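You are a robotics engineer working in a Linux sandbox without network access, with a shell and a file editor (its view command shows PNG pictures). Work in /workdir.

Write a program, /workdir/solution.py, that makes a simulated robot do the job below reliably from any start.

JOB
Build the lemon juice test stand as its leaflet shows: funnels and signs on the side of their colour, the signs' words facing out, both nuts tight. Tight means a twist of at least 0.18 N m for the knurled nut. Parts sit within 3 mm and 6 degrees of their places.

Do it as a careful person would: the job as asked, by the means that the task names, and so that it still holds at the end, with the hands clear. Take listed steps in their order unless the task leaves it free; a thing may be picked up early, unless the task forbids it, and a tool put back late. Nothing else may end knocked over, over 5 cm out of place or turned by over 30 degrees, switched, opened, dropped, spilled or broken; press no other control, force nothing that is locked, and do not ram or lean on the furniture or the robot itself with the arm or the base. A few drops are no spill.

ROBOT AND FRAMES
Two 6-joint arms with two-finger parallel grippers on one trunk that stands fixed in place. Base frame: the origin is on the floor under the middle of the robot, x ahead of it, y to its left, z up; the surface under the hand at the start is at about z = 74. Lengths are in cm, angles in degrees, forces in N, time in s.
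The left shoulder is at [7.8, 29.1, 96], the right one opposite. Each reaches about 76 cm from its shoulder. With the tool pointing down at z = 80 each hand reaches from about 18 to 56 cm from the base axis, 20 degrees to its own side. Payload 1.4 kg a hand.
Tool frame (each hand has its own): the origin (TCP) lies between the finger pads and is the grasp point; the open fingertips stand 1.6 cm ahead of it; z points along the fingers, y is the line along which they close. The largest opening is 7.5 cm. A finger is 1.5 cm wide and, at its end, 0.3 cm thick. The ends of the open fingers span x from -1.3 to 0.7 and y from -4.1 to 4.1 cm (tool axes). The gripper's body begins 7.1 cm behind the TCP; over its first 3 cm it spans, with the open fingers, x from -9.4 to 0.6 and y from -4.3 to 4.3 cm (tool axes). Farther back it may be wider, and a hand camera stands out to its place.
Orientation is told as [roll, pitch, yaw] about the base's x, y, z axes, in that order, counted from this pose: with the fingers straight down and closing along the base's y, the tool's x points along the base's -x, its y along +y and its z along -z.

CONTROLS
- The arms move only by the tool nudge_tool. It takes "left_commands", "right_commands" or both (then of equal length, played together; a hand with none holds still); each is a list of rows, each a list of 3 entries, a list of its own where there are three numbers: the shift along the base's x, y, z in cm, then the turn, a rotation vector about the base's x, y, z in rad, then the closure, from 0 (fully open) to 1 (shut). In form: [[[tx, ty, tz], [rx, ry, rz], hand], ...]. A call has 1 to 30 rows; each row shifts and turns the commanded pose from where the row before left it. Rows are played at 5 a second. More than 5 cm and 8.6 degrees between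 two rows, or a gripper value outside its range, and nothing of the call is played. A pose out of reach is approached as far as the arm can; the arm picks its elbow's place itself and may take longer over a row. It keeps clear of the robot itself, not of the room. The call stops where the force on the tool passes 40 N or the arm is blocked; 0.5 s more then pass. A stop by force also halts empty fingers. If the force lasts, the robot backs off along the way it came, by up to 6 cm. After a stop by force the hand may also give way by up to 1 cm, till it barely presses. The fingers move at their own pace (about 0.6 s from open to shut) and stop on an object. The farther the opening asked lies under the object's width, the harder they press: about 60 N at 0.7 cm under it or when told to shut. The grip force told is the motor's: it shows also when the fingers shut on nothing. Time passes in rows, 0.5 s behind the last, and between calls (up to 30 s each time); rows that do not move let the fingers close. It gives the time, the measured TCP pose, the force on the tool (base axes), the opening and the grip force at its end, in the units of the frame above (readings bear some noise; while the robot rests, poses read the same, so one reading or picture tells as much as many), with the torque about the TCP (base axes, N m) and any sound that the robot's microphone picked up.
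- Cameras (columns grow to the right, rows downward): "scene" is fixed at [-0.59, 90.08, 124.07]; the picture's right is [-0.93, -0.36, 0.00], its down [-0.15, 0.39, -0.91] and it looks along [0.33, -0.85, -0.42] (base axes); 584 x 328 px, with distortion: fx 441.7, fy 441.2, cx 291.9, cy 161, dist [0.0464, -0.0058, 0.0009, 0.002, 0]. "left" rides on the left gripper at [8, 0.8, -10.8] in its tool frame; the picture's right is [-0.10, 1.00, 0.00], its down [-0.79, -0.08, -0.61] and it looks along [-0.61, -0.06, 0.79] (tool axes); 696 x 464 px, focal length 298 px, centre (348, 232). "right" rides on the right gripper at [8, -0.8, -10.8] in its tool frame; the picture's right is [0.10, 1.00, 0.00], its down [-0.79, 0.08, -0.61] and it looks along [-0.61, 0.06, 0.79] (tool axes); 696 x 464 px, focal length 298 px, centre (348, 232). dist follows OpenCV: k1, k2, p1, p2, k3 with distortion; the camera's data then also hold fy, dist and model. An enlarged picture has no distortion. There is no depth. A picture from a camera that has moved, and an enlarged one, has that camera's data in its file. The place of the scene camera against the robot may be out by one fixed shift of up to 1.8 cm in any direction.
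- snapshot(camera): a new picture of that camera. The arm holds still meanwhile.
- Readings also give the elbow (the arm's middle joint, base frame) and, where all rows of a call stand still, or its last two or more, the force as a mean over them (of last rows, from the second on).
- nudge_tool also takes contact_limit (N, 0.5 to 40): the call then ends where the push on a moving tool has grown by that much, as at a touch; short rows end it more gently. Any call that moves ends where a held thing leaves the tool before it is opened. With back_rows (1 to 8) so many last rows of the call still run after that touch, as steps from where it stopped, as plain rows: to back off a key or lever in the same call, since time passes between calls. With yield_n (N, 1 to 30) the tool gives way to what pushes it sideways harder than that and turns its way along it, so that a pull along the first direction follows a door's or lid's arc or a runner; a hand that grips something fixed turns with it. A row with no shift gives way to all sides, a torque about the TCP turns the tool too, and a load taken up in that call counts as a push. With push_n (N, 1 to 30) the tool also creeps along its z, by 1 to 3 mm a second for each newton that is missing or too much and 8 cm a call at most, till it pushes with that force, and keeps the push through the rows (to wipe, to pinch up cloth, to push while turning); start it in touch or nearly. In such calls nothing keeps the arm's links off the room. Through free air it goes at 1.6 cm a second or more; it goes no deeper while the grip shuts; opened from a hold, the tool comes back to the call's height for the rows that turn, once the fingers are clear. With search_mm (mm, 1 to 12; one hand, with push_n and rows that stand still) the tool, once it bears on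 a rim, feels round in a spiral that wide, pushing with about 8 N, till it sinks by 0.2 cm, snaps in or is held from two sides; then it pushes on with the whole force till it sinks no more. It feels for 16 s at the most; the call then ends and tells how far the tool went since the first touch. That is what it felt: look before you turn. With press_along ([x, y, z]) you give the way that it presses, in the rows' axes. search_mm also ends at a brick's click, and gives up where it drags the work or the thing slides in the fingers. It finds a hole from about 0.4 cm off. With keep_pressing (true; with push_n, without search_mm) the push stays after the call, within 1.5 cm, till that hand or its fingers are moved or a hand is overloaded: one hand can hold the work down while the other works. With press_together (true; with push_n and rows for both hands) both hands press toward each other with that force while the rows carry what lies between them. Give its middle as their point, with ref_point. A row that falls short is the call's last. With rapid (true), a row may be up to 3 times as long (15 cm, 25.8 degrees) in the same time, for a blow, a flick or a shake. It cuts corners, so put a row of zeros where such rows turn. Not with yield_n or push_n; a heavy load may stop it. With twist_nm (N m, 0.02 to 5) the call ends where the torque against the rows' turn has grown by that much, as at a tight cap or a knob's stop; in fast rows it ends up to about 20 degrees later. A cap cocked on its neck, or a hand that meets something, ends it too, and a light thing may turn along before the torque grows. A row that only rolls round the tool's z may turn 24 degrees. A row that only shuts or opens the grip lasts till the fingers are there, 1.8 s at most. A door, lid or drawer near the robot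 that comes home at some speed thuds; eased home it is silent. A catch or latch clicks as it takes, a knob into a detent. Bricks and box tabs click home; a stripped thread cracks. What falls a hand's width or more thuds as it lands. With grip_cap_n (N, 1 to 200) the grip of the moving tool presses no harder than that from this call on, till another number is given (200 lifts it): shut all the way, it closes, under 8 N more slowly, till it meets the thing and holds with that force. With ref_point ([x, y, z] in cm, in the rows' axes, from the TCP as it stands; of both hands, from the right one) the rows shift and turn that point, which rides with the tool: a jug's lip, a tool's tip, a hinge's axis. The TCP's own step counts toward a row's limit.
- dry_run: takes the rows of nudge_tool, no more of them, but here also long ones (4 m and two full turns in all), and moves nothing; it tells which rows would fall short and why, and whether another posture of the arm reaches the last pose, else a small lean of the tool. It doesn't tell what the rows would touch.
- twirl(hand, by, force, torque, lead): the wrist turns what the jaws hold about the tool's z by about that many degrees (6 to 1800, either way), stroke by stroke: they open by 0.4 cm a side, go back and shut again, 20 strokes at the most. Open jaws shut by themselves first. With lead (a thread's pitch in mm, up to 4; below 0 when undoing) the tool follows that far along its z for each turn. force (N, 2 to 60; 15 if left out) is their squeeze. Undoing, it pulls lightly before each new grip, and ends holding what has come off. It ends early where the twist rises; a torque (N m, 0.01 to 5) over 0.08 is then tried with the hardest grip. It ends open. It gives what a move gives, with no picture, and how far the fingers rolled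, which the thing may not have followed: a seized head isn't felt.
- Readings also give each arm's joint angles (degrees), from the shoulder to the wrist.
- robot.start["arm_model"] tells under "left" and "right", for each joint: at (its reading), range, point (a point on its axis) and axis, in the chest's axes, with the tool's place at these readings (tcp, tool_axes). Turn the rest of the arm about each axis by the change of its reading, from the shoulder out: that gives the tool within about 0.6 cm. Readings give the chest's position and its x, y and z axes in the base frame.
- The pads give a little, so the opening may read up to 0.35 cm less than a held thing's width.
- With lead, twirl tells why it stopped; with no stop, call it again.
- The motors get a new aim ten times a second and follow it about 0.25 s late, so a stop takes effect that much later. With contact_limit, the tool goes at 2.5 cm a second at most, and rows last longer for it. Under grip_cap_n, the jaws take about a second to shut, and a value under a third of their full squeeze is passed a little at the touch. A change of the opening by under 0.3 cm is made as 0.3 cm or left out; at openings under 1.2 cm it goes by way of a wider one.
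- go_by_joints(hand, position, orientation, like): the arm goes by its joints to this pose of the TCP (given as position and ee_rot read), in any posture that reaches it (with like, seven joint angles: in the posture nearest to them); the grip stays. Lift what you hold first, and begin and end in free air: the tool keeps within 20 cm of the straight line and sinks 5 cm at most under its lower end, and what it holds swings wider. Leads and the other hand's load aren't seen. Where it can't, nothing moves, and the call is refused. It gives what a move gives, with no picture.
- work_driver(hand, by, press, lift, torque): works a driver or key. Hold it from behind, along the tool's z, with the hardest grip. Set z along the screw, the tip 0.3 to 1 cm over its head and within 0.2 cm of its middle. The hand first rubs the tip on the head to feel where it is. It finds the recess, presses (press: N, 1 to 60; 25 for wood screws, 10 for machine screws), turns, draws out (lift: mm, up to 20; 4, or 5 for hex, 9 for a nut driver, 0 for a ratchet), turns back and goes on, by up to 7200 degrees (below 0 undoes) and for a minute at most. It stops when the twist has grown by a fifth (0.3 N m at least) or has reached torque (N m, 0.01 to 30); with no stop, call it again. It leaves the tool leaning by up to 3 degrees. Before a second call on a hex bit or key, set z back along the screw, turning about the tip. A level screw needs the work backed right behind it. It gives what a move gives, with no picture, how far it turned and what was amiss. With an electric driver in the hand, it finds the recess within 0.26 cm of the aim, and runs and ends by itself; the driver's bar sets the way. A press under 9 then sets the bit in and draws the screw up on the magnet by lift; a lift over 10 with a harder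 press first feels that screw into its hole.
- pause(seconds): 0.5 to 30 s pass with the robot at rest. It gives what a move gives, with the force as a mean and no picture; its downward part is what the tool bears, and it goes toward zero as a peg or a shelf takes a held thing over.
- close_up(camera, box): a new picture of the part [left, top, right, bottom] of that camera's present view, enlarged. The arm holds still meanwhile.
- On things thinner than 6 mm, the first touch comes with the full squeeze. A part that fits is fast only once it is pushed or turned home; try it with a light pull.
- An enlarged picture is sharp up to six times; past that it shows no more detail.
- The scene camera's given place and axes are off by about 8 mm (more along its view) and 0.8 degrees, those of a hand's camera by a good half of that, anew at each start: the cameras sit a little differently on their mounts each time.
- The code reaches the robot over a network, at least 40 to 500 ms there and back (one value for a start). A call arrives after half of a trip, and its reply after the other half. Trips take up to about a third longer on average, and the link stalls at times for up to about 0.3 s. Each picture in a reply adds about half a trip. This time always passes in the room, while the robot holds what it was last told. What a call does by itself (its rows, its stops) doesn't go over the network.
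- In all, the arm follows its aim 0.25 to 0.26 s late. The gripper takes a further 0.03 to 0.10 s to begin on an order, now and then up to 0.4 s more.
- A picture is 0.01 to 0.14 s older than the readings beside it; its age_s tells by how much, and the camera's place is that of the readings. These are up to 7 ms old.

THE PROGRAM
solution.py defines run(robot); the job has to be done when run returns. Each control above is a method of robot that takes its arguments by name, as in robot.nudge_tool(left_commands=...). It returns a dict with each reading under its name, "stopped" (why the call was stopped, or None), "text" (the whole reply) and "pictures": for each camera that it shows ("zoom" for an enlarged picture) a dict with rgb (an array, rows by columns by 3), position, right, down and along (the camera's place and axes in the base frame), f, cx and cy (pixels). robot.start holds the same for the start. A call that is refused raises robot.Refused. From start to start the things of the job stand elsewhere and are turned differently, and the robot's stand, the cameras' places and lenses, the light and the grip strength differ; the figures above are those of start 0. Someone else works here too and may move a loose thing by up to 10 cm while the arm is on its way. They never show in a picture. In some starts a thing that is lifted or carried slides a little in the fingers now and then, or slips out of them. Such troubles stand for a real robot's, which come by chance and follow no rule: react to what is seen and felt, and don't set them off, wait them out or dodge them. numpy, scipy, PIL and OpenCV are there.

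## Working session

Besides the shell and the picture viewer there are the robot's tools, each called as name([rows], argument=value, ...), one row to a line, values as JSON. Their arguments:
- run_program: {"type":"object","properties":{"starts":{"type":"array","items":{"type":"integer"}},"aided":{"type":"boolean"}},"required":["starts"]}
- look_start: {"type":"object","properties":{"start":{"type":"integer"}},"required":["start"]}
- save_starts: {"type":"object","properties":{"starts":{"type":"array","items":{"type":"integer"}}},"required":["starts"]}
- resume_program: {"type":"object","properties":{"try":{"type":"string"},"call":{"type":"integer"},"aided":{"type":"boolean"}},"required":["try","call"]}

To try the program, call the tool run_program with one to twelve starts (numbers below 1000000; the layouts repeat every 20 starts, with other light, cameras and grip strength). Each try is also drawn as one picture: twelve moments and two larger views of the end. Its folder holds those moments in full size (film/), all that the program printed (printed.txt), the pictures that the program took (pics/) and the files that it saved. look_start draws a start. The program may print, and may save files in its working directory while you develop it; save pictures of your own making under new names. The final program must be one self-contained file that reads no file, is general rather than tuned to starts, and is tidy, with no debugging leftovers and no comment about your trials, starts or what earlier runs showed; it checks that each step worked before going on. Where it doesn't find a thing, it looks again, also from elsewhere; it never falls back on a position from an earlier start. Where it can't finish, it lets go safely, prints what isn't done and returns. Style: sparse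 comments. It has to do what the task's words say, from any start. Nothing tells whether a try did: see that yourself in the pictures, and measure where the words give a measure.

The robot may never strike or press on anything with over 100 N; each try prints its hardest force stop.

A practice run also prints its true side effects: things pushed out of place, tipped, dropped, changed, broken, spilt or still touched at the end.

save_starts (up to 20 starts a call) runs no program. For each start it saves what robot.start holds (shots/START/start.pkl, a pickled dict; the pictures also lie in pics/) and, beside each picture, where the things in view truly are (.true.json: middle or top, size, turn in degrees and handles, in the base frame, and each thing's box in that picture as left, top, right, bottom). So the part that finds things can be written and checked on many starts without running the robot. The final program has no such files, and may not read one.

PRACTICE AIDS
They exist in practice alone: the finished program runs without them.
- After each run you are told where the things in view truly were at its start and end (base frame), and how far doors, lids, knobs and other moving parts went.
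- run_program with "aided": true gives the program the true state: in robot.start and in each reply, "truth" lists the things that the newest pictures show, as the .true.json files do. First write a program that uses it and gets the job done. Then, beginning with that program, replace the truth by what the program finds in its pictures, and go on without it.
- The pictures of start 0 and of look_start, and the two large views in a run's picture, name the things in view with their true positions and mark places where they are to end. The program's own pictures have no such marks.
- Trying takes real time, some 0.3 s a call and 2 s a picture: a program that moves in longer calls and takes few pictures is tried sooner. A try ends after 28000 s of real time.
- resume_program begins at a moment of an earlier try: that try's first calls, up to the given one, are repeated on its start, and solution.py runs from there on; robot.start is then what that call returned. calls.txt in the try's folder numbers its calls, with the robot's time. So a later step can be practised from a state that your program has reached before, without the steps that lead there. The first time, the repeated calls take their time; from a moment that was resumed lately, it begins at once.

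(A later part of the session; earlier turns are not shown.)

```bash
cd /workdir && diff /tmp/src_061/j_hands.py /tmp/src_centring/j_hands.py; diff /tmp/src_061/k_job.py /tmp/src_centring/k_job.py; sed -n 55,160p src/c_shapes.py
```

```text
5a6
> SIEVE_FOOT = SLAB_TOP + POST_WOOD + BRIDGE_TOP + FUNNEL_TOP - DEPTH["post"] - DEPTH["funnel"] - DEPTH["sieve"]
144,145c145,146
< def pick(room, arm, part, grasp):
<     """Takes the part and lifts it, unless a closer look calls for another plan."""
---
> def approach(room, arm, part, grasp):
>     """Brings the open fingers round the part, unless a closer look calls for another plan; tells if they are there."""
160c161
<         return
---
>         return False
168,171c169,177
<     close_on(arm, part, grasp, part.pose)
<     look_at_held(room, arm)
<     arm.line(shift(z=lift_for(part)) @ arm.tool)
<     look_at_held(room, arm, 0.6)
---
>     return True
> 
> 
> def pick(room, arm, part, grasp):
>     if approach(room, arm, part, grasp):
>         close_on(arm, part, grasp, part.pose)
>         look_at_held(room, arm)
>         arm.line(shift(z=lift_for(part)) @ arm.tool)
>         look_at_held(room, arm, 0.6)
348a355,375
> 
> 
> def shift_stack(room, cone, step):
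>     """Moves a seated cone a little sideways, and with it its sieve and its funnel."""
>     _, arm, grasp, _ = Planner(room, cone, [cone.pose]).steps()[0]
>     if not approach(room, arm, cone, grasp):
>         return
>     before = fit_resting(room, cone, [room.look(arm, corners_of(cone))], 0.15).pose
>     close_on(arm, cone, grasp, before)
>     try:
>         look_at_held(room, arm, 0.5)
>         held = arm.load[1]
>         goal = shift(*(before - arm.tool @ held)[:2, 3] + step) @ arm.tool @ held
>         say('    SHIFT', step, step_to(before, arm.tool @ held)); truth('sieve', 'cone') #dev
>         arm.sink(-0.3, held)
>         arm.trim(goal, held)
>         arm.sink((arm.tool @ held)[2, 3] - goal[2, 3], held)
>         say('    shifted', step_to(goal, arm.tool @ held)) #dev
>     finally:
>         if arm.load:
>             let_go(room, arm, before)
233a234,266
> def off_centre(room, views):
>     """The cones whose stacks stand off their rings, as the play of their joints adds up, each with the step back."""
>     slab, found = room.parts[0], []
>     fits = [Fit(slab.shape, slab.pose, [0.4] * 3 + [0.8] * 3, [view], in_the_way(room, slab)) for view in views]
>     for view, fit in zip(views, fits):
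>         view.set_pose(slab.pose @ inv(fit.pose) @ view.pose)
>     views = [view for view, fit in zip(views, fits) if fit.good]
>     for seat in [seat for seat in room.seats if seat.kind == "cone" and len(views) > 1]:
>         sieve = seat.support
>         place = slab.pose @ standing(seat.side * RING_X, ROW_Y, SIEVE_FOOT, yaw_of(inv(slab.pose) @ sieve.pose))
>         fit = Fit(sieve.shape, place, [0.25, 0.25, 0.02, 0.2, 0.2, 4], views, in_the_way(room, sieve))
>         step = step_to(fit.pose, place)[:2]
>         say('    OFF', seat.side, -10 * step, round(fit.match, 2)); truth('sieve', 'cone') #dev
>         if fit.good and 0.2 < norm(step) < 0.6:
>             found.append((seat.part, 0.18 * step / norm(step)))
>     return found
> 
> 
> def look_over(room, centring):
>     """Checks the whole stand, and centres its stacks if so asked; tells if all could be left as it was."""
>     bridge = room.seats[0].below("bridge")
>     with contextlib.suppress(Trouble):
>         views = look_round(room, bridge, bridge.pose[:3, 3])
>         check_stand(room, views)
>         shifts = off_centre(room, views) if centring and not next_seat(room) else []
>         for cone, step in shifts:
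>             with contextlib.suppress(Trouble):
>                 shift_stack(room, cone, step)
>         if shifts:
>             return False
>     return not next_seat(room)
> 
> 
236c269,270
<     for _ in range(len(room.seats) + 14):
---
>     looks = 0
>     for _ in range(len(room.seats) + 18):
239,242c273,274
<             bridge = room.seats[0].below("bridge")
<             with contextlib.suppress(Trouble):
<                 check_stand(room, look_round(room, bridge, bridge.pose[:3, 3]))
<             if not next_seat(room):
---
>             looks += 1
>             if look_over(room, centring=looks < 4):

    def levelled(self, T):
        return upright(T) if lean_of(T) < min(6, 28 / self.radius) else T

    def outline(self, eye):
        facing = np.einsum("nij,nj->ni", self.creases[:, 6:].reshape(-1, 2, 3), eye - self.creases[:, :3])
        found = [self.edges, self.creases[facing.prod(1) < 0, :6]]
        for r0, z0, r1, z1 in self.flanks:
            c = (r0 + (r1 - r0) / (z1 - z0) * (eye[2] - z0)) / max(norm(eye[:2]), 1e-6)
            if abs(c) < 0.95:
                for a in np.arctan2(eye[1], eye[0]) + np.arccos(c) * np.array([1, -1]):
                    u = np.array([np.cos(a), np.sin(a)])
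                    found.append(edge([*r0 * u, z0], [*r1 * u, z1], int(2.5 * np.hypot(z1 - z0, r1 - r0)) + 1))
        return np.vstack(found)


SLAB_TOP, SLOT_X, SLOT_Y, SOCKET_X, RING_X, ROW_Y = 2.2, 10.8, -4.2, 12.5, 5.2, 1.0
POST_WOOD, POST_TOP, BRIDGE_TOP, FUNNEL_TOP, NUT_TOP = 11.8, 14.0, 1.2, 5.4, 1.6
CONE_RIB = [(2.4, 0), (2.4, 0.9), (2.4, 1.85), (2.32, 2.43), (2.14, 3.04), (1.86, 3.65), (1.48, 4.25), (0.98, 4.86), (0.36, 5.32)]


def on_leaflet(y, up):
    return 0.5 * up, y, 0.4 + 0.866 * up


def make_shapes():
    both = (-1, 1)
    slab = Shape(
        [block((-14.8, 14.8), (-6, 6), (0, SLAB_TOP))],
        [frame(14.8, 6, SLAB_TOP, (36, 14))]
        + [frame(2.86, 0.26, SLAB_TOP, (9, 1), s * SLOT_X, SLOT_Y) for s in both]
        + [frame(0.945, 0.945, SLAB_TOP, (4, 4), s * SOCKET_X, ROW_Y) for s in both]
        + [circle(r, SLAB_TOP, 28, s * RING_X, ROW_Y) for s in both for r in (2.675, 2.13)],
        grid((-13.8, -9.5, -1.5, 1.5, 9.5, 13.8), (-5.3, -2, 4.8), [SLAB_TOP]), period=360)
    bridge = Shape(
        [block((-14.2, 14.2), (-2.8, 2.8), (0, BRIDGE_TOP))],
        [frame(14.19, 2.79, z, (40, 12)) for z in (0, BRIDGE_TOP)]
        + [circle(r, z, n, s * x, 0) for z in (0, BRIDGE_TOP) for s in both for r, x, n in ((1.89, RING_X, 32), (0.355, SOCKET_X, 12))],
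        grid((-13.5, -11, -8.5, -2, 0, 2, 8.5, 11, 13.5), (-2.1, 0, 2.1), [BRIDGE_TOP]), period=180)
    plate = np.vstack([grid((-2.8, 2.8), (-0.2, 0.2), (0.12, 4.6)), grid((-2.68, 2.68), (-0.08, 0.08), [0])])
    sign = Shape(
        [Solid(plate)], [], np.vstack([grid((-2.4, -1.2, 0, 1.2, 2.4), [0], (1.5, 4.3)), grid((-2.5, 2.5), [0], (2.4, 3.4))]),
        period=360, creases=creases(plate, 0.19))
    post = Shape(
        [block((-0.9, 0.9), (-0.9, 0.9), (0, POST_WOOD)), drum((0.3, POST_WOOD), (0.3, 13.85), (0.2, POST_TOP))],
        [uprights(0.895, 0.895, 0.1, POST_WOOD, 16), frame(0.895, 0.895, POST_WOOD, (4, 4)), frame(0.9, 0.9, 0.1, (5, 5)),
         circle(0.2, POST_TOP + 0.02, 8)],
        grid([0], [0], np.linspace(3.5, 11, 10)), [(0.293, POST_WOOD, 0.293, 13.85)], 90)
    glass = Shape(
        [drum((1.87, 0), (2.2, 7.6))],
        [circle(2.2, 7.6, 40), circle(1.95, 7.6, 30), circle(1.87, 0, 36)]
        + [circle(1.87 + 0.043 * z, z, 12) for z in (1.6, 2.64, 3.68, 4.72)],
        np.vstack([ring(1.2, z, 5) for z in (1.2, 3, 5, 6.8)]), [(1.87, 0, 2.2, 7.6)])
    nut = Shape(
        [drum((0.9, 0), (0.9, 0.4)), drum((1.22, 0.4), (1.22, NUT_TOP))],
        [circle(1.21, NUT_TOP, 36), circle(0.341, NUT_TOP, 20), circle(1.24, 0.39, 36), circle(0.341, 0, 20), circle(0.91, 0, 26)],
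        np.vstack([ring(0.8, NUT_TOP, 8), ring(0.6, 0.5, 4)]), [(1.24, 0.4, 1.24, NUT_TOP)])
    funnel = Shape(
        [drum((1.83, 0), (1.83, 2.34)), drum((1.83, 2.34), (4.25, 4.19), (4.25, FUNNEL_TOP)),
         block((-0.7, 0.7), (-6.1, -4.1), (4.34, 5.33))],
        [circle(4.25, FUNNEL_TOP, 56), circle(3.935, FUNNEL_TOP, 40), circle(4.25, 4.19, 40), circle(1.83, 0, 32),
         frame(0.697, 0.95, 5.33, (4, 6), 0, -5.15), frame(0.697, 0.95, 4.34, (4, 6), 0, -5.15),
         uprights(0.697, 0, 4.34, 5.33, 2, 0, -6.1)],
        ring(3.4, 5.0, 14), [(1.83, 0, 1.83, 2.34), (1.83, 2.34, 4.25, 4.19)], 360)
    sieve = Shape(
        [drum((3.4, 0), (3.8, 1)), drum((4.3, 1.0), (4.3, 1.3)), block((-0.66, 0.66), (-0.66, 0.66), (1, 3.0))],
        [circle(4.3, 1.3, 56), circle(3.54, 1.3, 40), circle(4.3, 1.0, 30), frame(0.503, 0.503, 3.2, (4, 4)),
         frame(0.664, 0.664, 3.0, (3, 3)), uprights(0.664, 0.664, 1.3, 3.0, 6)],
        np.vstack([ring(3.9, 1.3, 12), ring(1.8, 0.5, 6)]), period=90)
    ribs = np.stack([ring(r, z, 12) for r, z in CONE_RIB], 1)
    socket = Shape([block((-2, 2), (-2, 2), (0, 1))], [frame(0.69, 0.69, 0, (8, 8))], None)
    cone = Shape(
        [Solid(np.vstack([*ribs, ring(2.4, 0, 24)]))],
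        [circle(2.395, 0, 72)] + [edge(a, b, 2 if a[2] < 3 else 1, 0.25) for rib in ribs for a, b in zip(rib, rib[1:])],
        np.vstack([ring(1.6, 1, 6), ring(1.3, 3, 6), ring(0.3, 4.6, 2)]), period=90)
    rack = Shape(
        [block((-8.5, 8.5), (-5, 5), (0, 2.4))], [frame(8.5, 5, 2.4, (20, 12)), frame(8.5, 5, 0, (20, 12))],
        grid([0], [0], [2.4]), period=360)
    board = [on_leaflet(y, up) for y, up in ((-21, 0), (21, 0), (21, 29.7), (-21, 29.7))]
    leaflet = Shape(
        [Solid(board + [(x, y, 0) for x in (0, 17) for y in (-21, 21)])],
        [edge(board[i - 1], board[i], 30, 0.03) for i in range(4)], None, period=360)
    return dict(leaflet=leaflet, slab=slab, bridge=bridge, sign=sign, post=post, glass=glass, nut=nut,
                funnel=funnel, sieve=sieve, cone=cone, socket=socket, rack=rack)


def joined(*placed):
    """One shape out of several, given as (kind, offset)."""
    solids = [Solid(s.corners + offset) for kind, offset in placed for s in SHAPES[kind].solids]
    edges = [SHAPES[kind].edges + np.pad(offset, (0, 3)) for kind, offset in placed]
    folds = np.vstack([SHAPES[kind].creases + np.pad(offset, (0, 9)) for kind, offset in placed])
    return Shape(solids, edges, None, period=360, creases=folds)


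SHAPES = make_shapes()
SHAPES["frame"] = joined(("slab", np.zeros(3)), *(("post", np.array([s * SOCKET_X, ROW_Y, SLAB_TOP - 1.6])) for s in (-1, 1)))


def finger_back(z):
    return -0.67 - 0.95 * (1.6 - z)


def finger_thickness(z):
    return np.interp(z, (-5.8, -2.4, -1, 1.6), (3.0, 1.25, 0.65, 0.25))
```

```bash
cd /workdir && grep -hE "^[0-9.]+ [0-9]+ cone \[\('seat'" runs/068_*/say.txt | awk '{print $5,$6}' | sort | uniq -c; grep -A22 -E "^[0-9.]+ [0-9]+ cone \[\('seat'" runs/068_start25[57]/say.txt | cut -c1-150 | cut -d/ -f3- | head -90; sed -n '/^def grasps/,/^class Planner/p' src/h_plan.py | head -90
```

```text
      2 'left', 20,
      1 'left', 29,
      4 'left', 34,
      2 'left', 35,
      2 'left', 41,
      3 'left', 42,
      2 'right', 14,
      1 'right', 15,
      1 'right', 16,
      1 'right', 27,
      5 'right', 28,
      1 'right', 29,
      3 'right', 34,
      4 'right', 35,
      2 'right', 36,
      6 'right', 42,
      2 'right', 43,
      6 'right', 48,
say.txt:1885.5 956 cone [('seat', 'right', 42, [60.28, -5.41]))]
say.txt-    held cone 0.86 0.71 113 [ 0.01 -0.   -0.01 -0.01 -0.03 -0.02] 
say.txt-    socket [0.28 0.32 0.99]
say.txt:1898.8 960 cone [('seat', 'right', 42, [60.28, -5.41]))]
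say.txt-    held cone 0.91 0.85 113 [-0.01  0.01  0.01 -0.06 -0.01 -0.05] 
say.txt-    base sieve 0.87 0.81 111 [ 0.19  0.01  0.12  0.35  0.1  -0.22]
say.txt-    came [-0.18 -0.13  3.41  0.    0.35 -0.21]
say.txt-     trim 2 [-0.06 -0.05 -0.72 -0.44  0.24  0.01]
say.txt-    held cone 0.92 0.91 113 [ 0.   -0.   -0.   -0.    0.03  0.03] 
say.txt-    base sieve 0.84 0.78 102 [-0.05 -0.1  -0.07  0.07 -0.07  0.02]
say.txt-     trim 5 [-0.02  0.02 -0.68 -0.04 -0.13  0.26]
say.txt-     trim 2 [-0.06 -0.04 -0.54 -0.08  0.02  0.22]
say.txt-    probe 2.8 [-0.07  0.06  2.61 -0.25  0.73 -0.19]
say.txt-    wiggle [-0.63 -0.26  1.03 -1.1   2.81 -0.31]
say.txt-    down [-0.52 -0.23  0.24 -1.    2.31 -0.09]
say.txt-    held cone 0.89 0.9 63 [-0.01 -0.    0.01  0.1  -0.14  0.05] 
say.txt-    base sieve 0.9 0.85 78 [-0.33 -0.15  0.08  0.01  0.03  0.  ]
say.txt-    seen [-0.11 -0.04  0.04 -1.08  1.86 -0.  ] 0.0
say.txt-    see cone 0.89 0.79 72 [-0.06  0.08  0.03  0.11  0.01 -0.09]
say.txt-    see cone 0.89 0.8 72 [-0.06  0.08 -0.02  0.12  0.   -0.09]
say.txt-    result [-0.14  0.07 -0.1  -0.5  -0.43 89.93] True
say.txt-CK 989 cone1 1949.4 1431 117
say.txt-1949.4 990 cone [('pick', 'right', 0, [ 36.26, -37.9 ])), ('table', 'right', 0, [36. , -6.5])), ('pick', 'left', 42, [36. , 
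say.txt-    see cone 0.89 0.79 139 [-0.16  0.03  0.15 -0.2   0.21 -0.27]
say.txt-    came [ 0.01  0.12  0.05  0.01 -0.11  0.22]
say.txt-     trim 1 [ 0.04  0.05  0.12 -0.34 -0.03  0.33]
--
say.txt:2032.5 1026 cone [('seat', 'left', 41, [60.03,  5.19]))]
say.txt-    held cone 0.87 0.7 109 [-0.01 -0.    0.01 -0.02 -0.04  0.01] 
say.txt-    base sieve 0.87 0.8 124 [-0.03  0.03 -0.09 -0.1  -0.04  0.  ]
say.txt-    came [-0.18  0.17  3.08  0.02  0.3  -0.03]
say.txt-     trim 2 [-0.03 -0.01 -0.4   0.5   0.21  0.17]
say.txt-    held cone 0.87 0.82 109 [-0.    0.   -0.    0.04 -0.1   0.02] 
say.txt-    base sieve 0.86 0.83 97 [ 0.    0.19  0.04 -0.02 -0.07  0.03]
say.txt-     trim 2 [-0.04 -0.   -0.43  0.14  0.38 -0.19]
say.txt-    probe 2.8 [-0.08  0.01  1.56  0.58  1.06  0.16]
say.txt-    down [ 0.29 -0.13  0.05  0.34  0.41  0.09]
say.txt-    held cone 0.89 0.88 61 [ 0.01  0.   -0.01 -0.03  0.1   0.04] 
say.txt-    base sieve 0.9 0.88 74 [ 0.26 -0.09  0.04  0.24  0.63 -0.  ]
say.txt-    seen [ 0.01 -0.03  0.01  0.17 -0.15  0.08] 0.0
say.txt-    see cone 0.81 0.78 71 [-0.26 -0.12  0.02 -0.17  0.05 -0.  ]
say.txt-    see cone 0.81 0.78 71 [-0.26 -0.12  0.02 -0.17  0.05 -0.01]
say.txt-    result [-0.28 -0.14  0.03  0.31  0.01 90.09] True
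say.txt-CK 1043 cone-1 2058.9 1505 121
say.txt-    see red funnel 0.66 0.58 56 [-0.1   0.07 -0.14  0.08  0.11  0.43]
say.txt-    see red funnel 0.79 0.71 58 [ 0.05 -0.16 -0.13  0.02 -0.18 -0.03]
say.txt-    see red funnel 0.76 0.72 76 [ 0.02 -0.14 -0.02 -0.06 -0.31  0.12]
say.txt-    TURN red funnel [ 0.43 -0.03  0.13] 0.1
say.txt-    see blue funnel 0.84 0.72 76 [-0.25  0.03 -0.12  0.11 -0.    0.37]
say.txt-    see blue funnel 0.85 0.72 76 [ 0.02 -0.18 -0.19  0.03 -0.1  -0.14]
--
say.txt:1690.1 891 cone [('seat', 'right', 27, [52.93, -6.74]))]
say.txt-    held cone 0.87 0.72 112 [ 0.02 -0.   -0.02 -0.02 -0.04 -0.04] 
say.txt-    socket [0.25 0.25 0.99]
say.txt-1702.8 895 cone [('table', 'right', 27, [ 41. , -22.5])), ('pick', 'right', 28, [ 41. , -22.5])), ('seat', 'right', 28, [52.
say.txt-    held cone 0.83 0.72 112 [-0.01  0.    0.01  0.03 -0.11  0.04] 
say.txt-    set [ 0.14  0.07  0.02  0.06 -0.49  0.03]
say.txt-    see cone 0.8 0.69 126 [ 0.08 -0.02  0.01  0.21  0.07 -0.19]
say.txt-    see cone 0.8 0.69 126 [ 0.08 -0.02  0.02  0.21  0.07 -0.19]
say.txt-1724.4 904 cone [('pick', 'right', 28, [ 41.24, -22.37])), ('seat', 'right', 28, [52.93, -6.74]))]
say.txt-    see cone 0.8 0.68 126 [-0.1  -0.02 -0.02  0.05 -0.01 -0.07]
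say.txt-    came [-0.37 -0.18 -0.28 -0.12  0.92 -0.32]
say.txt-     trim 2 [-0.04  0.03 -0.07  0.43  0.07 -0.15]
say.txt-    width 4.71
say.txt-    held cone 0.86 0.8 115 [ 0.03 -0.02 -0.01 -0.08  0.41 -0.05] 
say.txt-    held cone 0.87 0.84 115 [-0.    0.    0.   -0.08 -0.06  0.  ] 
say.txt:1739.7 914 cone [('seat', 'right', 28, [52.93, -6.74]))]
say.txt-    held cone 0.86 0.75 115 [-0.    0.01  0.   -0.23 -0.1  -0.11] 
say.txt-    base sieve 0.76 0.66 79 [-0.02 -0.02  0.03  0.25  0.19 -0.53]
say.txt-    came [-0.02 -0.12  3.44 -0.33 -0.34 -0.23]
say.txt-     trim 0 [-0.    0.03 -0.67  0.15  0.4   0.09]
say.txt-    held cone 0.85 0.82 115 [ 0.   -0.   -0.    0.03 -0.01 -0.  ] 
say.txt-    base sieve 0.79 0.74 75 [-0.02  0.01  0.01  0.04  0.02 -0.03]
say.txt-     trim 6 [ 0.22 -0.49 -0.74  0.05  0.53 -0.59]
say.txt-     trim 3 [-0.   -0.01 -0.41  1.37  0.86  0.13]
say.txt-    probe 2.8 [-0.06  0.01  1.75 -2.02  0.67 -0.11]
say.txt-    down [-0.08 -0.05  0.08 -1.97  0.64 -0.21]
say.txt-    held cone 0.85 0.8 67 [ 0.   -0.   -0.    0.06  0.05  0.02] 
say.txt-    base sieve 0.84 0.82 59 [-0.08  0.01 -0.01 -0.01  0.02  0.  ]
say.txt-    seen [ 0.01 -0.06  0.09 -2.04  0.63 -0.26] 0.0
say.txt-    see cone 0.84 0.76 79 [ 0.06 -0.05  0.02  0.19  0.15 -0.35]
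say.txt-    see cone 0.84 0.76 79 [ 0.05 -0.05 -0.1   0.2   0.13 -0.35]
say.txt-    result [ 0.11 -0.13  0.   -0.05 -0.5  89.44] True
say.txt-CK 939 cone1 1776.4 1211 74
say.txt-1776.4 940 cone [('pick', 'right', 42, [ 55.48, -48.34])), ('seat', 'right', 42, [53.69,  3.5 ]))]
say.txt-    see cone 0.84 0.77 121 [-0.01 -0.03  0.01 -0.11  0.01 -0.83]
say.txt-    came [ 0.14 -0.08  0.08  0.35  0.05 -0.13]
say.txt-     trim 3 [-0.05  0.03 -0.04  0.76  0.56 -0.01]
say.txt-    width 4.71
--
```

```bash
cd /workdir && ls && diff -rq src /tmp/src_068; wc -l src/*.py; cat mk.py
```

```text
dev
kin0.py
lay.py
mk.py
mont.py
pics
plot.py
runs
shots
show.py
solution.py
src
start0
v
   162 src/a_geom.py
   320 src/b_arm.py
   215 src/c_shapes.py
   182 src/d_vision.py
   150 src/e_room.py
   104 src/f_calib.py
   301 src/g_find.py
   316 src/h_plan.py
    87 src/i_survey.py
   469 src/j_hands.py
   295 src/k_job.py
  2601 total
"""python3 mk.py [final] [stop=NAME] [from=RUN:CALL[:START]] [extra.py]"""
import sys,glob,base64,zlib,re
src=''.join(open(f).read() for f in sorted(glob.glob('src/*.py')))
if 'final' in sys.argv:
    src=''.join(l for l in src.splitlines(True) if not l.rstrip().endswith('#dev')).rstrip()+'\n'
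else:
    src+='\n'+open('dev/rec.py').read()
    for a in sys.argv[1:]:
        if a.startswith('stop='): src+=f'STOP_AT={a[5:]!r}\n'
        elif a.startswith('from='):
            r,c,*s=a[5:].split(':');f=glob.glob(f'runs/{int(r):03d}_start{s[0] if s else "*"}/ck_{int(c):04d}_*.pkl')[0];print(f)
            src+=f'STATE=({int(c)},{base64.b64encode(zlib.compress(open(f,"rb").read()))!r})\n'
        else: src+=open(a).read()
compile(src,'solution.py','exec');open('solution.py','w').write(src)
```

```bash
cd /workdir && cat src/j_hands.py
```

```text
# ---------------------------------------------------------------- taking and placing

GRIP_FORCE = dict(sign=25, glass=14, post=30, bridge=30, nut=25, funnel=30, sieve=25, cone=20)
# How far a part is inside what takes it.
DEPTH = dict(sign=1.0, glass=0.7, post=1.6, bridge=2.2, nut=0.4, funnel=2.4, sieve=1.0, cone=2.8)
# How far off a part's heading may be thought, where it shows little.
DOUBT = dict(sieve=25, cone=9)
# For each try at a seat: how far to aim beyond it, as the camera looks, and how far to swing the part's ends.
ASIDE = ((0.05, 0), (0.03, 0), (0.15, 0), (0.03, 0), (-0.09, 0), (0.03, 0.1), (0.03, -0.1), (0.25, 0), (-0.19, 0))


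def in_the_way(room, *parts):
    held = [s for arm in room.arms if arm.load and arm.load[0] not in parts for s in arm.load[0].solids(arm.tool @ arm.load[1])]
    return room.solids(parts) + held


def fit_resting(room, part, views, sideways=0.3, turning=1.5, guess=None, vertical=0.12):
    shape, guess = part.shape, part.shape.levelled(part.pose if guess is None else guess)
    angles = np.array([0.4, 0.4, turning])
    if lean_of(guess) > 1:
        levers = [norm(np.delete(apply(inv(shape.middle), shape.corners), axis, 1)).max() for axis in (X, Y, Z)]
        angles = np.maximum(np.minimum(np.degrees(sideways / np.array(levers)), 10), [0, 0, turning])
    spread = spread_in(guess @ shape.middle, guess, np.r_[0, 0, 0, angles * [1, 1, shape.period > 0]])
    spread[:3, :3] = np.diag([sideways, sideways, vertical])
    fit = Fit(shape, guess, spread, views, in_the_way(room, part))
    say('    see', part.name, round(fit.match, 2), round(fit.weakest, 2), fit.count, step_to(guess, fit.pose)) #dev
    return fit


def fit_held(room, arm, views, looseness=1.0):
    """Updates how the part lies in the hand, trying also whether it has slid."""
    part, held = arm.load
    tool, others = arm.tool, in_the_way(room, part)

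    def fit_within(*sigmas):
        return Fit(part.shape, tool @ held, spread_in(tool, tool @ held, np.array(sigmas)), views, others)

    fit = fit_within(*looseness * np.array([0.12, 0.04, 0.12, 0.8, 1.5, 0.8]))
    for sigmas in ((0.5, 0.08, 0.6, 1.5, 4.5, 1.5), (0.7, 0.12, 0.9, 3, 14, 3)):
        slid = fit_within(*sigmas)
        if slid.worth > fit.worth + 0.12 * fit.good:
            fit = slid
            fit.slid = True #dev
        if fit.good:
            arm.load = part, inv(tool) @ fit.pose
            break
    say('    held', part.name, round(fit.match, 2), round(fit.weakest, 2), fit.count, step_to(held, inv(tool) @ fit.pose), 'SLID' * hasattr(fit, 'slid')) #dev
    return fit


def look_at_held(room, arm, looseness=1.0):
    return fit_held(room, arm, [room.look(arm, corners_of(arm.load[0], arm.tool @ arm.load[1]))], looseness)


def close_on(arm, part, grasp, pose):
    held = inv(arm.tool) @ pose
    arm.grip(0, GRIP_FORCE[part.kind])
    say('    width', arm.width) #dev
    if not max(grasp.width - 0.6, 0.4 * grasp.width) < arm.width < grasp.width + 0.4:
        arm.grip(grasp.opening)
        arm.line(arm.tool @ shift(z=-BACK_OFF))
        raise Trouble(f"the fingers missed the {part.name}")
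    arm.load, arm.grasp = (part, shift(y=-(held @ grasp.pose)[1, 3]) @ held), grasp


def look_round(room, part, place, closely=False):
    """Pictures of a place from three sides, keeping clear of all that may lie about it."""
    arm = min(room.arms, key=lambda arm: (bool(arm.load), -arm.side * place[Y]))
    column = drum((13, 0), (13, max(corners_of(part)[:, 2].max() - TABLE, 5)))
    views, fixtures = [], room.fixtures
    room.fixtures = fixtures + [(column, standing(*part.pose[:2, 3]))]
    try:
        room.park(arm.mate)
        q = room.viewpoints(arm, place, (24, 50) if closely else (32, 58), 4000, partner=True)
        eyes = (arm.tool_at(q) @ arm.mount)[:, :3, 3]
        sight = place - eyes
        slope = np.degrees(np.arcsin(-sight[:, 2] / norm(sight)))
        cost = np.abs(slope - 60) + norm(sight) + 60 * ~Eye(shift(*place)).sees(eyes, room.solids([part]))
        for bearing in np.array([-45, 0, 45]) * arm.side:
            turned_off = np.abs(np.degrees(np.arctan2(sight[:, 1], sight[:, 0])) - bearing)
            for k in np.argsort(cost + turned_off)[:3]:
                with contextlib.suppress(Trouble):
                    room.travel(arm, q[k])
                    size = norm(part.shape.body - part.shape.middle[:3, 3]).max() + 2.5
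                    views.append(room.look(arm, place + size * np.vstack([np.eye(3), -np.eye(3)]) if closely else None))
                    break
            cost = cost + 40 * (norm(eyes - eyes[k]) < 8) if len(q) else cost
    finally:
        room.fixtures = fixtures
    return views


def likeliest(room, part, views, guesses):
    """The best score, for colour, edges and firm rest, that the part gets at a guess or anywhere else, and the pose."""
    shape, votes = part.shape, colour_votes(room, part, views)

    def rated(guess, least_colour=-1.0):
        fit = fit_resting(room, part, views, 0.4, DOUBT.get(part.kind, 2), guess, 0.3)
        colour, skin = max(votes(apply(fit.pose, shape.body)).mean(), least_colour), apply(fit.pose, shape.skin)
        low = skin[:, 2].min() - TABLE
        afloat = max(-low, min(low, *(solid.gap(T, skin, 3).min() for solid, T in room.solids([part]))))
        on_its_peg = part.kind == "sieve" and lean_of(fit.pose) > 165
        unsteady = 1 if on_its_peg else np.clip(afloat - 0.35, 0, 1)
        score = 0.5 * colour + fit.worth * min(1, fit.count / 60) - 0.3 * unsteady
        say('      like', round(colour, 2), round(afloat, 2), round(score, 2), (fit.pose @ shape.middle)[:3, 3], round(lean_of(fit.pose))) #dev
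        return score, shape.levelled(fit.pose)

    found = [rated(T, 0.3) for T in guesses]
    for count, rests in ((3, [standing(0, 0)]), (12, [laid_down(shape, T) for T in any_attitudes(100)]), (8, None)):
        found += [rated(T) for T in tumbled(votes, shape, room.table, count, rests)]
    for _ in range(2):
        pose = max(found, key=lambda option: option[0])[1]
        variants = [pose, overturned(shape, pose), laid_down(shape, pose), laid_down(shape, overturned(shape, pose))]
        found += [rated(spun(votes, shape, T) if part.kind == "funnel" else T) for T in variants]
    return max(found, key=lambda option: option[0] + 0.05 * (lean_of(option[1]) < 1))


def find_again(room, part, *guesses):
    """Seeks a part, however it may lie: round its last place, then all over the table. Gives the wide views of it."""
    front, _, right, left = room.table
    last, guesses = np.r_[(part.pose @ part.shape.middle)[:2, 3], TABLE + 3], [part.pose, *guesses]
    elsewhere, found = grid((front + 12, front + 40), np.linspace(right + 20, left - 20, 3), [TABLE + 3]), []
    for place in [last, *sorted(elsewhere, key=lambda place: norm(place - last))]:
        views = look_round(room, part, place)
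        score, pose = likeliest(room, part, views, guesses) if views else (0, None)
        if score > 0.6:
            close = look_round(room, part, (pose @ part.shape.middle)[:3, 3], closely=True) or views
            score, pose = likeliest(room, part, close, [pose])
            found.append((score, pose, views, close))
            say('    found again', part.name, round(score, 2), (pose @ part.shape.middle)[:3, 3], round(lean_of(pose))); truth(part.kind) #dev
            if score > 0.95:
                break
    score, pose, views, close = max(found, key=lambda option: option[0], default=(0, None, None, None))
    if score < 0.75:
        raise Lost(f"the {part.name} is not to be found")
    if norm(step_to(part.pose, pose)) > 10 or lean_of(pose) > 6:
        part.keyed = part.kind not in ("sign", "cone")
    if part.kind == "sign" and not part.keyed:
        pose, part.keyed = read_sign(room, max(close, key=lambda view: abs(apply(inv(pose), view.eye)[Y])), pose)
    part.pose = part.shape.levelled(overturned(part.shape, pose) if part.kind == "bridge" and lean_of(pose) > 90 else pose)
    return views


def pick(room, arm, part, grasp):
    """Takes the part and lifts it, unless a closer look calls for another plan."""
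    room.park(arm.mate)
    arm.opening = grasp.opening
    room.travel(arm, arm.joints(part.pose @ grasp.pose @ shift(z=-BACK_OFF)))
    view = room.look(arm, np.vstack([corners_of(part, shift(d, d) @ part.pose) for d in (-0.7, 0.7)]))
    fit = fit_resting(room, part, [view], 0.4, 3 if part.keyed and part.kind == "cone" else DOUBT.get(part.kind, 3))
    if not fit.good:
        raise Astray(f"the {part.name} is not where it was")
    pose = fit.pose
    if part.kind == "sign":
        pose, read = read_sign(room, view, pose)
        part.keyed |= read
    change = step_to(part.pose, pose)
    part.pose = part.shape.levelled(pose)
    if norm(change[3:]) > (6 if lean_of(part.pose) < 1 else 15) or norm(change[:3]) > 1.2:
        return
    tool = part.pose @ grasp.pose
    arm.follow(np.vstack([arm.straight(A, B) for A, B in ((arm.tool, tool @ shift(z=-3)), (tool @ shift(z=-3), tool))]), 1.0)
    say('    came', step_to(arm.tool, tool)) #dev
    arm.settle(tool)
    if np.ptp(corners_of(part)[:, 2]) < 0.9:
        arm.sink(arm.tool[2, 3] - tool[2, 3] + 0.4, np.eye(4))
        say('    touched', step_to(arm.tool, tool)) #dev
    close_on(arm, part, grasp, part.pose)
    look_at_held(room, arm)
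    arm.line(shift(z=lift_for(part)) @ arm.tool)
    look_at_held(room, arm, 0.6)


def hand_over(room, part, taker, grasp, pose):
    giver = taker.mate
    room.park(taker)
    room.travel(giver, giver.joints(pose @ inv(giver.load[1])))
    look_at_held(room, giver, 0.7)
    pose, taker.opening = giver.tool @ giver.load[1], grasp.opening
    room.travel(taker, taker.joints(pose @ grasp.pose @ shift(z=-STAND_OFF)))
    try:
        for back, doubt in ((3.5, 0.5), (1.5, 0.15), (0, 0.1)):
            view = room.look(taker, np.vstack([corners_of(part, shift(d, d, d) @ pose) for d in (-doubt, doubt)]))
            view.hands = hand_solids(taker.tool, taker.width) + hand_solids(pose @ inv(giver.load[1]), giver.width)
            fit = Fit(part.shape, pose, doubt * np.array([1, 1, 1, 4, 4, 4]), [view])
            say('    offered', round(fit.match, 2), round(fit.weakest, 2), fit.count, step_to(pose, fit.pose)) #dev
            if fit.match < 0.47 and back > 1:
                raise Trouble(f"the {part.name} can't be made out in the other hand")
            pose = fit.pose if fit.match > 0.47 else pose
            taker.line(pose @ grasp.pose @ shift(z=-back), 0.8)
            say('    came', step_to(taker.tool, pose @ grasp.pose @ shift(z=-back))) #dev
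        close_on(taker, part, grasp, pose)
    except Trouble:
        taker.line(pose @ grasp.pose @ shift(z=-STAND_OFF))
        raise
    giver.load = None
    giver.grip(giver.grasp.opening)
    giver.line(giver.tool @ shift(z=-STAND_OFF))
    look_at_held(room, taker, 1.5)


def show_to_mate(room, arm):
    """Shows the other hand what the part's outline leaves open: a cone's square socket, or a sign's words."""
    (part, held), viewer = arm.load, arm.mate
    found = meeting(room, part, arm, Grasp(inv(held), arm.grasp.opening, arm.grasp.width), PEEKS[part.kind])
    if not found:
        raise Trouble(f"the {part.name} can't be brought into view")
    pose, peek = found
    part.setbacks += [(arm, pose @ inv(held)), (viewer, pose @ peek.pose)]
    room.park(viewer)
    room.travel(arm, arm.joints(pose @ inv(held)))
    look_at_held(room, arm, 0.7)
    pose = arm.tool @ arm.load[1]
    room.travel(viewer, viewer.joints(pose @ peek.pose))
    view = room.look(viewer, np.vstack([corners_of(part, shift(d, d, d) @ pose) for d in (-1, 1)]))
    pose = Fit(part.shape, pose, [0.6, 0.6, 0.6, 2, 2, 2], [view]).pose
    if part.kind == "sign":
        proper, part.keyed = read_sign(room, view, pose)
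    else:
        options = pose @ turn(Z, [0, 30, 60])
        matches = [Fit(SHAPES["socket"], T, [0.04] * 3 + [1.5] * 3, [view], search=False).match for T in options]
        say('    socket', np.array(matches)) #dev
        proper, part.keyed = options[np.argmax(matches)], max(matches) > sorted(matches)[1] + 0.2
    arm.load = part, arm.load[1] @ inv(pose) @ proper


def let_go(room, arm, goal):
    (part, held), height = arm.load, arm.tool[2, 3]
    arm.relax()
    if arm.tool[2, 3] > height + 0.3:
        arm.sink(arm.tool[2, 3] - height - 0.1, held)
    part.pose, arm.load = upright(arm.tool @ held), None
    arm.grip(arm.grasp.opening)
    arm.line(arm.tool @ shift(z=-BACK_OFF))
    settled = shift(z=goal[2, 3] - part.pose[2, 3]) @ part.pose
    view = room.look(arm, np.vstack([corners_of(part), corners_of(part, settled)]))
    fit = max((fit_resting(room, part, [view], guess=T) for T in (settled, part.pose)), key=lambda fit: fit.worth)
    if not fit.good:
        raise Astray(f"the {part.name} has not stayed where it was put")
    part.pose = read_sign(room, view, fit.pose)[0] if part.kind == "sign" else fit.pose


def fit_support(room, support, views, shape=None, apart=(), looseness=1.0):
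    guess = upright(support.pose) if looseness >= 1 else support.pose
    fit = Fit(shape or support.shape, guess, np.array([0.25, 0.25, 0.2, 0.6, 0.6, 0.7]) * looseness, views,
              in_the_way(room, support, *apart))
    say('    base', support.name, round(fit.match, 2), round(fit.weakest, 2), fit.count, step_to(support.pose, fit.pose)) #dev
    if fit.good:
        support.pose = fit.pose
    return fit


def aim(room, arm, seat, yaw, looseness=0.3):
    """Looks at the held part and its seat together; gives the pose that the part is to have."""
    part, held = arm.load
    if part.kind == "bridge":
        posts = [seat.below("post", s) for s in (-1, 1)]
        views = [room.look(arm)] + [room.look(arm, apply(post.pose, ring(3, POST_TOP))) for post in posts]
        fit_held(room, arm, views, looseness)
        fit = fit_support(room, seat.support, views, SHAPES["frame"], posts, max(looseness, 0.4))
    else:
        views = [room.look(arm)] if seat.support.kind in ("slab", "bridge") else []
        views.append(room.look(arm, np.vstack([corners_of(part, arm.tool @ held), corners_of(part, seat.pose())])))
        fit_held(room, arm, views[-1:], looseness)
        fit = fit_support(room, seat.support, views, looseness=max(looseness, 0.4))
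    if looseness > 1 and not fit.good:
        raise Amiss(f"the {seat.support.name} can't be made out")
    return seat.pose() @ turn(Z, yaw)


def insert(room, arm, seat, goal):
    """Lowers the held part into its seat; after a miss it aims anew, and later a little aside."""
    part = arm.load[0]
    depth, yaw = DEPTH[part.kind], yaw_of(inv(seat.pose()) @ goal)
    radius, entered = part.shape.radius if part.shape.period else 0.1, min(0.4, depth / 2)
    clear = 0.3 if part.kind == "bridge" else 0.1

    def tool_for(height):
        return shift(z=height) @ goal @ inv(arm.load[1])

    def height():
        return (arm.tool @ arm.load[1])[2, 3] - goal[2, 3]

    def askew():
        return step_to(arm.tool @ arm.load[1], goal)[5] * bool(part.shape.period)

    def line_up(target, *limits):
        """Trims the wrist, after lifting the part if it would brush its seat on the way."""
        step = arm.steps_to(target, arm.load[1], 0.07, radius) * [0, 0, 0, 1, 1, 1]
        above = min(height(), (arm.tool_at(arm.q + step) @ arm.load[1])[2, 3] - goal[2, 3]) - depth
        if above < clear:
            arm.sink(above - clear - 0.15, arm.load[1])
            say('    lifted', round(above, 2), round(height() - depth, 2)) #dev
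        arm.trim(target, arm.load[1], *limits, radius=radius)

    def press_home():
        arm.line(moved(arm.tool @ arm.load[1], [0, 0, -height() - 0.2, 0, 0, askew()]) @ inv(arm.load[1]), 0.6, free=False)
        say('    down', step_to(goal, arm.tool @ arm.load[1])) #dev
        if height() > 0.15:
            arm.wiggle(3, arm.load[1])

    room.park(arm.mate)
    room.travel(arm, arm.joints(tool_for(depth + 1.4)))
    beyond = 0.0
    for attempt, (ahead, twist) in enumerate(ASIDE):
        if attempt % 3 == 0:
            arm.line(tool_for(depth + 1.4), 0.6, free=False)
            goal = aim(room, arm, seat, yaw, 1.5)
        arm.line(tool_for(depth + clear + 0.3), 0.8, free=not attempt)
        say('    came', step_to(goal, arm.tool @ arm.load[1])) #dev
        line_up(shift(z=depth) @ goal, 0.07, 3)
        goal = aim(room, arm, seat, yaw)
        sight = goal[:3, 3] + [0, 0, depth] - (arm.tool @ arm.mount)[:3, 3]
        sight /= norm(sight[:2])
        target = moved(goal, [*(ahead + beyond) * sight[:2], depth - 0.05, 0, 0, np.degrees(twist / max(radius, 2))])
        line_up(target)
        if height() > depth + clear + 0.5:
            arm.sink(height() - depth - clear - 0.2, arm.load[1])
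            line_up(target, 0.035, 4)
        arm.sink(height() - depth + 0.6, arm.load[1])
        say('    probe', depth, step_to(goal, arm.tool @ arm.load[1])) #dev
        if height() > depth - entered:
            arm.wiggle(2.5, arm.load[1])
            say('    wiggle', step_to(goal, arm.tool @ arm.load[1])) #dev
        if height() < depth - entered:
            press_home()
        goal = aim(room, arm, seat, yaw)
        say('    seen', step_to(goal, arm.tool @ arm.load[1]), round(beyond, 2)) #dev
        truth(part.kind) #dev
        if height() < (0.8 if part.kind == "post" else min(0.3, depth / 2.5)):
            if part.kind in ("funnel", "sieve") and abs(askew()) > 2:
                press_home()
            return
        # A part that stands on the rim has a known height, which tells how far along the line of sight it is.
        if abs(height() - depth) < 0.25:
            beyond = float(np.clip(0.8 * (height() - depth) / min(sight[Z], -0.3), -0.25, 0.35))
        arm.line(shift(z=depth + 0.8 - height()) @ arm.tool, 0.5, free=False)
    raise Amiss(f"the {part.name} does not go in")


def set_down(room, arm, pose):
    room.park(arm.mate)
    room.travel(arm, arm.joints(shift(z=2.5) @ pose @ inv(arm.load[1])))
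    look_at_held(room, arm, 0.7)
    arm.line(shift(z=0.3) @ pose @ inv(arm.load[1]), 0.7)
    arm.line(shift(z=-0.3) @ pose @ inv(arm.load[1]), 0.5, free=False)
    say('    set', step_to(pose, arm.tool @ arm.load[1])) #dev
    let_go(room, arm, pose)


# ---------------------------------------------------------------- the nuts

PITCH, THREAD, NUT_OPENING, TIGHTENING = 0.1, 0.6, 5.4, 0.35


def widest_sweep(room, seat):
    """The arm, the hold and the headings with which a nut can be turned farthest at a stroke."""
    headings, place, options = np.arange(-140, 141, 10.0), seat.pose()[:3, 3], []
    for arm, tilt, bend in itertools.product(room.arms, range(0, 50, 7), (41, 48, 55)):
        hold = pinch(0, 0, 0.55, 1.0, 0, tilt)
        able = np.ones(len(headings), bool)
        for height in (3.0, -THREAD):
            q = arm.joints(standing(*place + [0, 0, height], headings) @ hold)
            able &= leeway(q) > 4
        able &= q[:, 2] > bend + 5
        able[able] = room.clearance(arm, q[able], NUT_OPENING, without=[seat.part]) > 1 if able.any() else False
        labels, count = ndimage.label(able)
        for run in (headings[labels == k + 1] for k in range(count)):
            span = min(np.ptp(run), 180)
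            options.append((span - 1.5 * tilt + 3 * bend, arm, hold, run.mean() + span / 2, span))
    options = [option for option in options if option[4] >= 30]
    if not options:
        raise NoWay("the nut is out of reach")
    return max(options, key=lambda option: option[0])[1:]


def swing(arm, nut, hold, start, end, speed, press=0.0, **options):
    """Swings the hand round the nut's axis; gives the heading reached and the reply."""
    headings = np.linspace(start, end, int(abs(end - start) / 4) + 2)
    heights = nut.pose[2, 3] + np.minimum(headings - start, 0) * PITCH / 360
    path = arm.timed(arm.joints(standing(*nut.pose[:2, 3], heights, headings) @ hold)[1:], speed)
    push = np.array([arm.bracing(np.array([0, 0, -press]), np.eye(4), q) for q in path])
    reply = arm.send(arm.with_lead(path) + push, **options)
    return end + wrap(yaw_of(arm.tool @ inv(hold)) - end), reply


def screw_on(room, seat):
    """Runs a nut down its stud stroke by stroke, then tightens it."""
    nut = seat.part
    arm, hold, start, span = widest_sweep(room, seat)

    def gap():
        views = [room.look(arm), room.look(arm, corners_of(nut))]
        fit_support(room, seat.support, views)
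        fit = fit_resting(room, nut, views[1:])
        if not fit.good or norm(step_to(seat.pose(), fit.pose)[:2]) > 0.7:
            raise Trouble("the nut is not on its stud")
        nut.pose = upright(fit.pose)
        truth('nut') #dev
        return step_to(seat.pose(), nut.pose)[Z] + THREAD

    def come():
        arm.opening = NUT_OPENING
        room.travel(arm, arm.joints(standing(*nut.pose[:3, 3] + [0, 0, 3], start) @ hold))
        gap()
        arm.line(standing(*nut.pose[:3, 3], start) @ hold)

    def grip(force):
        for _ in range(3):
            tool = standing(*nut.pose[:3, 3], start) @ hold
            say('   off', step_to(arm.tool, tool), arm.q[2].round()) #dev
            if norm(step_to(arm.tool, tool)[:3]) > 0.3:
                arm.settle(tool)
            arm.grip(0, force)
            if abs(arm.width - 2.4) < 0.3:
                return
            say('   MISSED', arm.width) #dev
            arm.grip(NUT_OPENING)
            arm.line(shift(z=3) @ arm.tool)
            come()
        raise Trouble("the fingers miss the nut")

    def stroke(left):
        """Turns the nut and swings back; tells if it met a stop."""
        force, speed = (28, 3) if left < 0.15 else (15, 5)
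        grip(force)
        heading, reply = swing(arm, nut, hold, start, start - span, speed, 1.5 * (left > THREAD - 0.15), twist_nm=0.2)
        torque = reply[arm.name + "_torque"][Z]
        stopped = bool(reply["stopped"]) or torque > np.median(idling) + 0.2
        if not stopped:
            idling.append(torque)
        say('   stroke', round(start - heading), arm.width, reply[arm.name + '_torque']) #dev
        arm.relax()
        arm.grip(NUT_OPENING)
        nut.pose = shift(z=(heading - start) * PITCH / 360) @ nut.pose
        swing(arm, nut, hold, heading, start, 5)
        return stopped

    def tighten():
        """Turns in short steps till the wrist reads enough more than it did while the nut ran free, and one step on."""
        grip(60)
        heading, torque = start, 0
        while torque < TIGHTENING and heading > start - span + 11:
            _, reply = swing(arm, nut, hold, heading, heading - 6, 1.5)
            heading -= 6
            torque = reply[arm.name + "_torque"][Z] - np.median(idling)
            say('   tighten', start - heading, round(torque, 2), arm.width); truth('nut') #dev
        swing(arm, nut, hold, heading, heading - 6, 1.5)
        arm.relax()
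        arm.grip(NUT_OPENING)
        return torque >= TIGHTENING

    idling = [0.1]
    room.park(arm.mate)
    come()
    for count in range(int(360 * 10 / span)):
        if count % 3 == 0:
            # Over many strokes the robot's command drifts from the one kept here.
            arm.reset()
            left = gap()
            say('   gap', left) #dev
        if stroke(left - count % 3 * span * PITCH / 360) and gap() < 0.15:
            if tighten():
                arm.line(shift(z=3) @ arm.tool)
                return
            swing(arm, nut, hold, yaw_of(arm.tool @ inv(hold)), start, 5)
    raise Trouble("the nut does not get tight")
```

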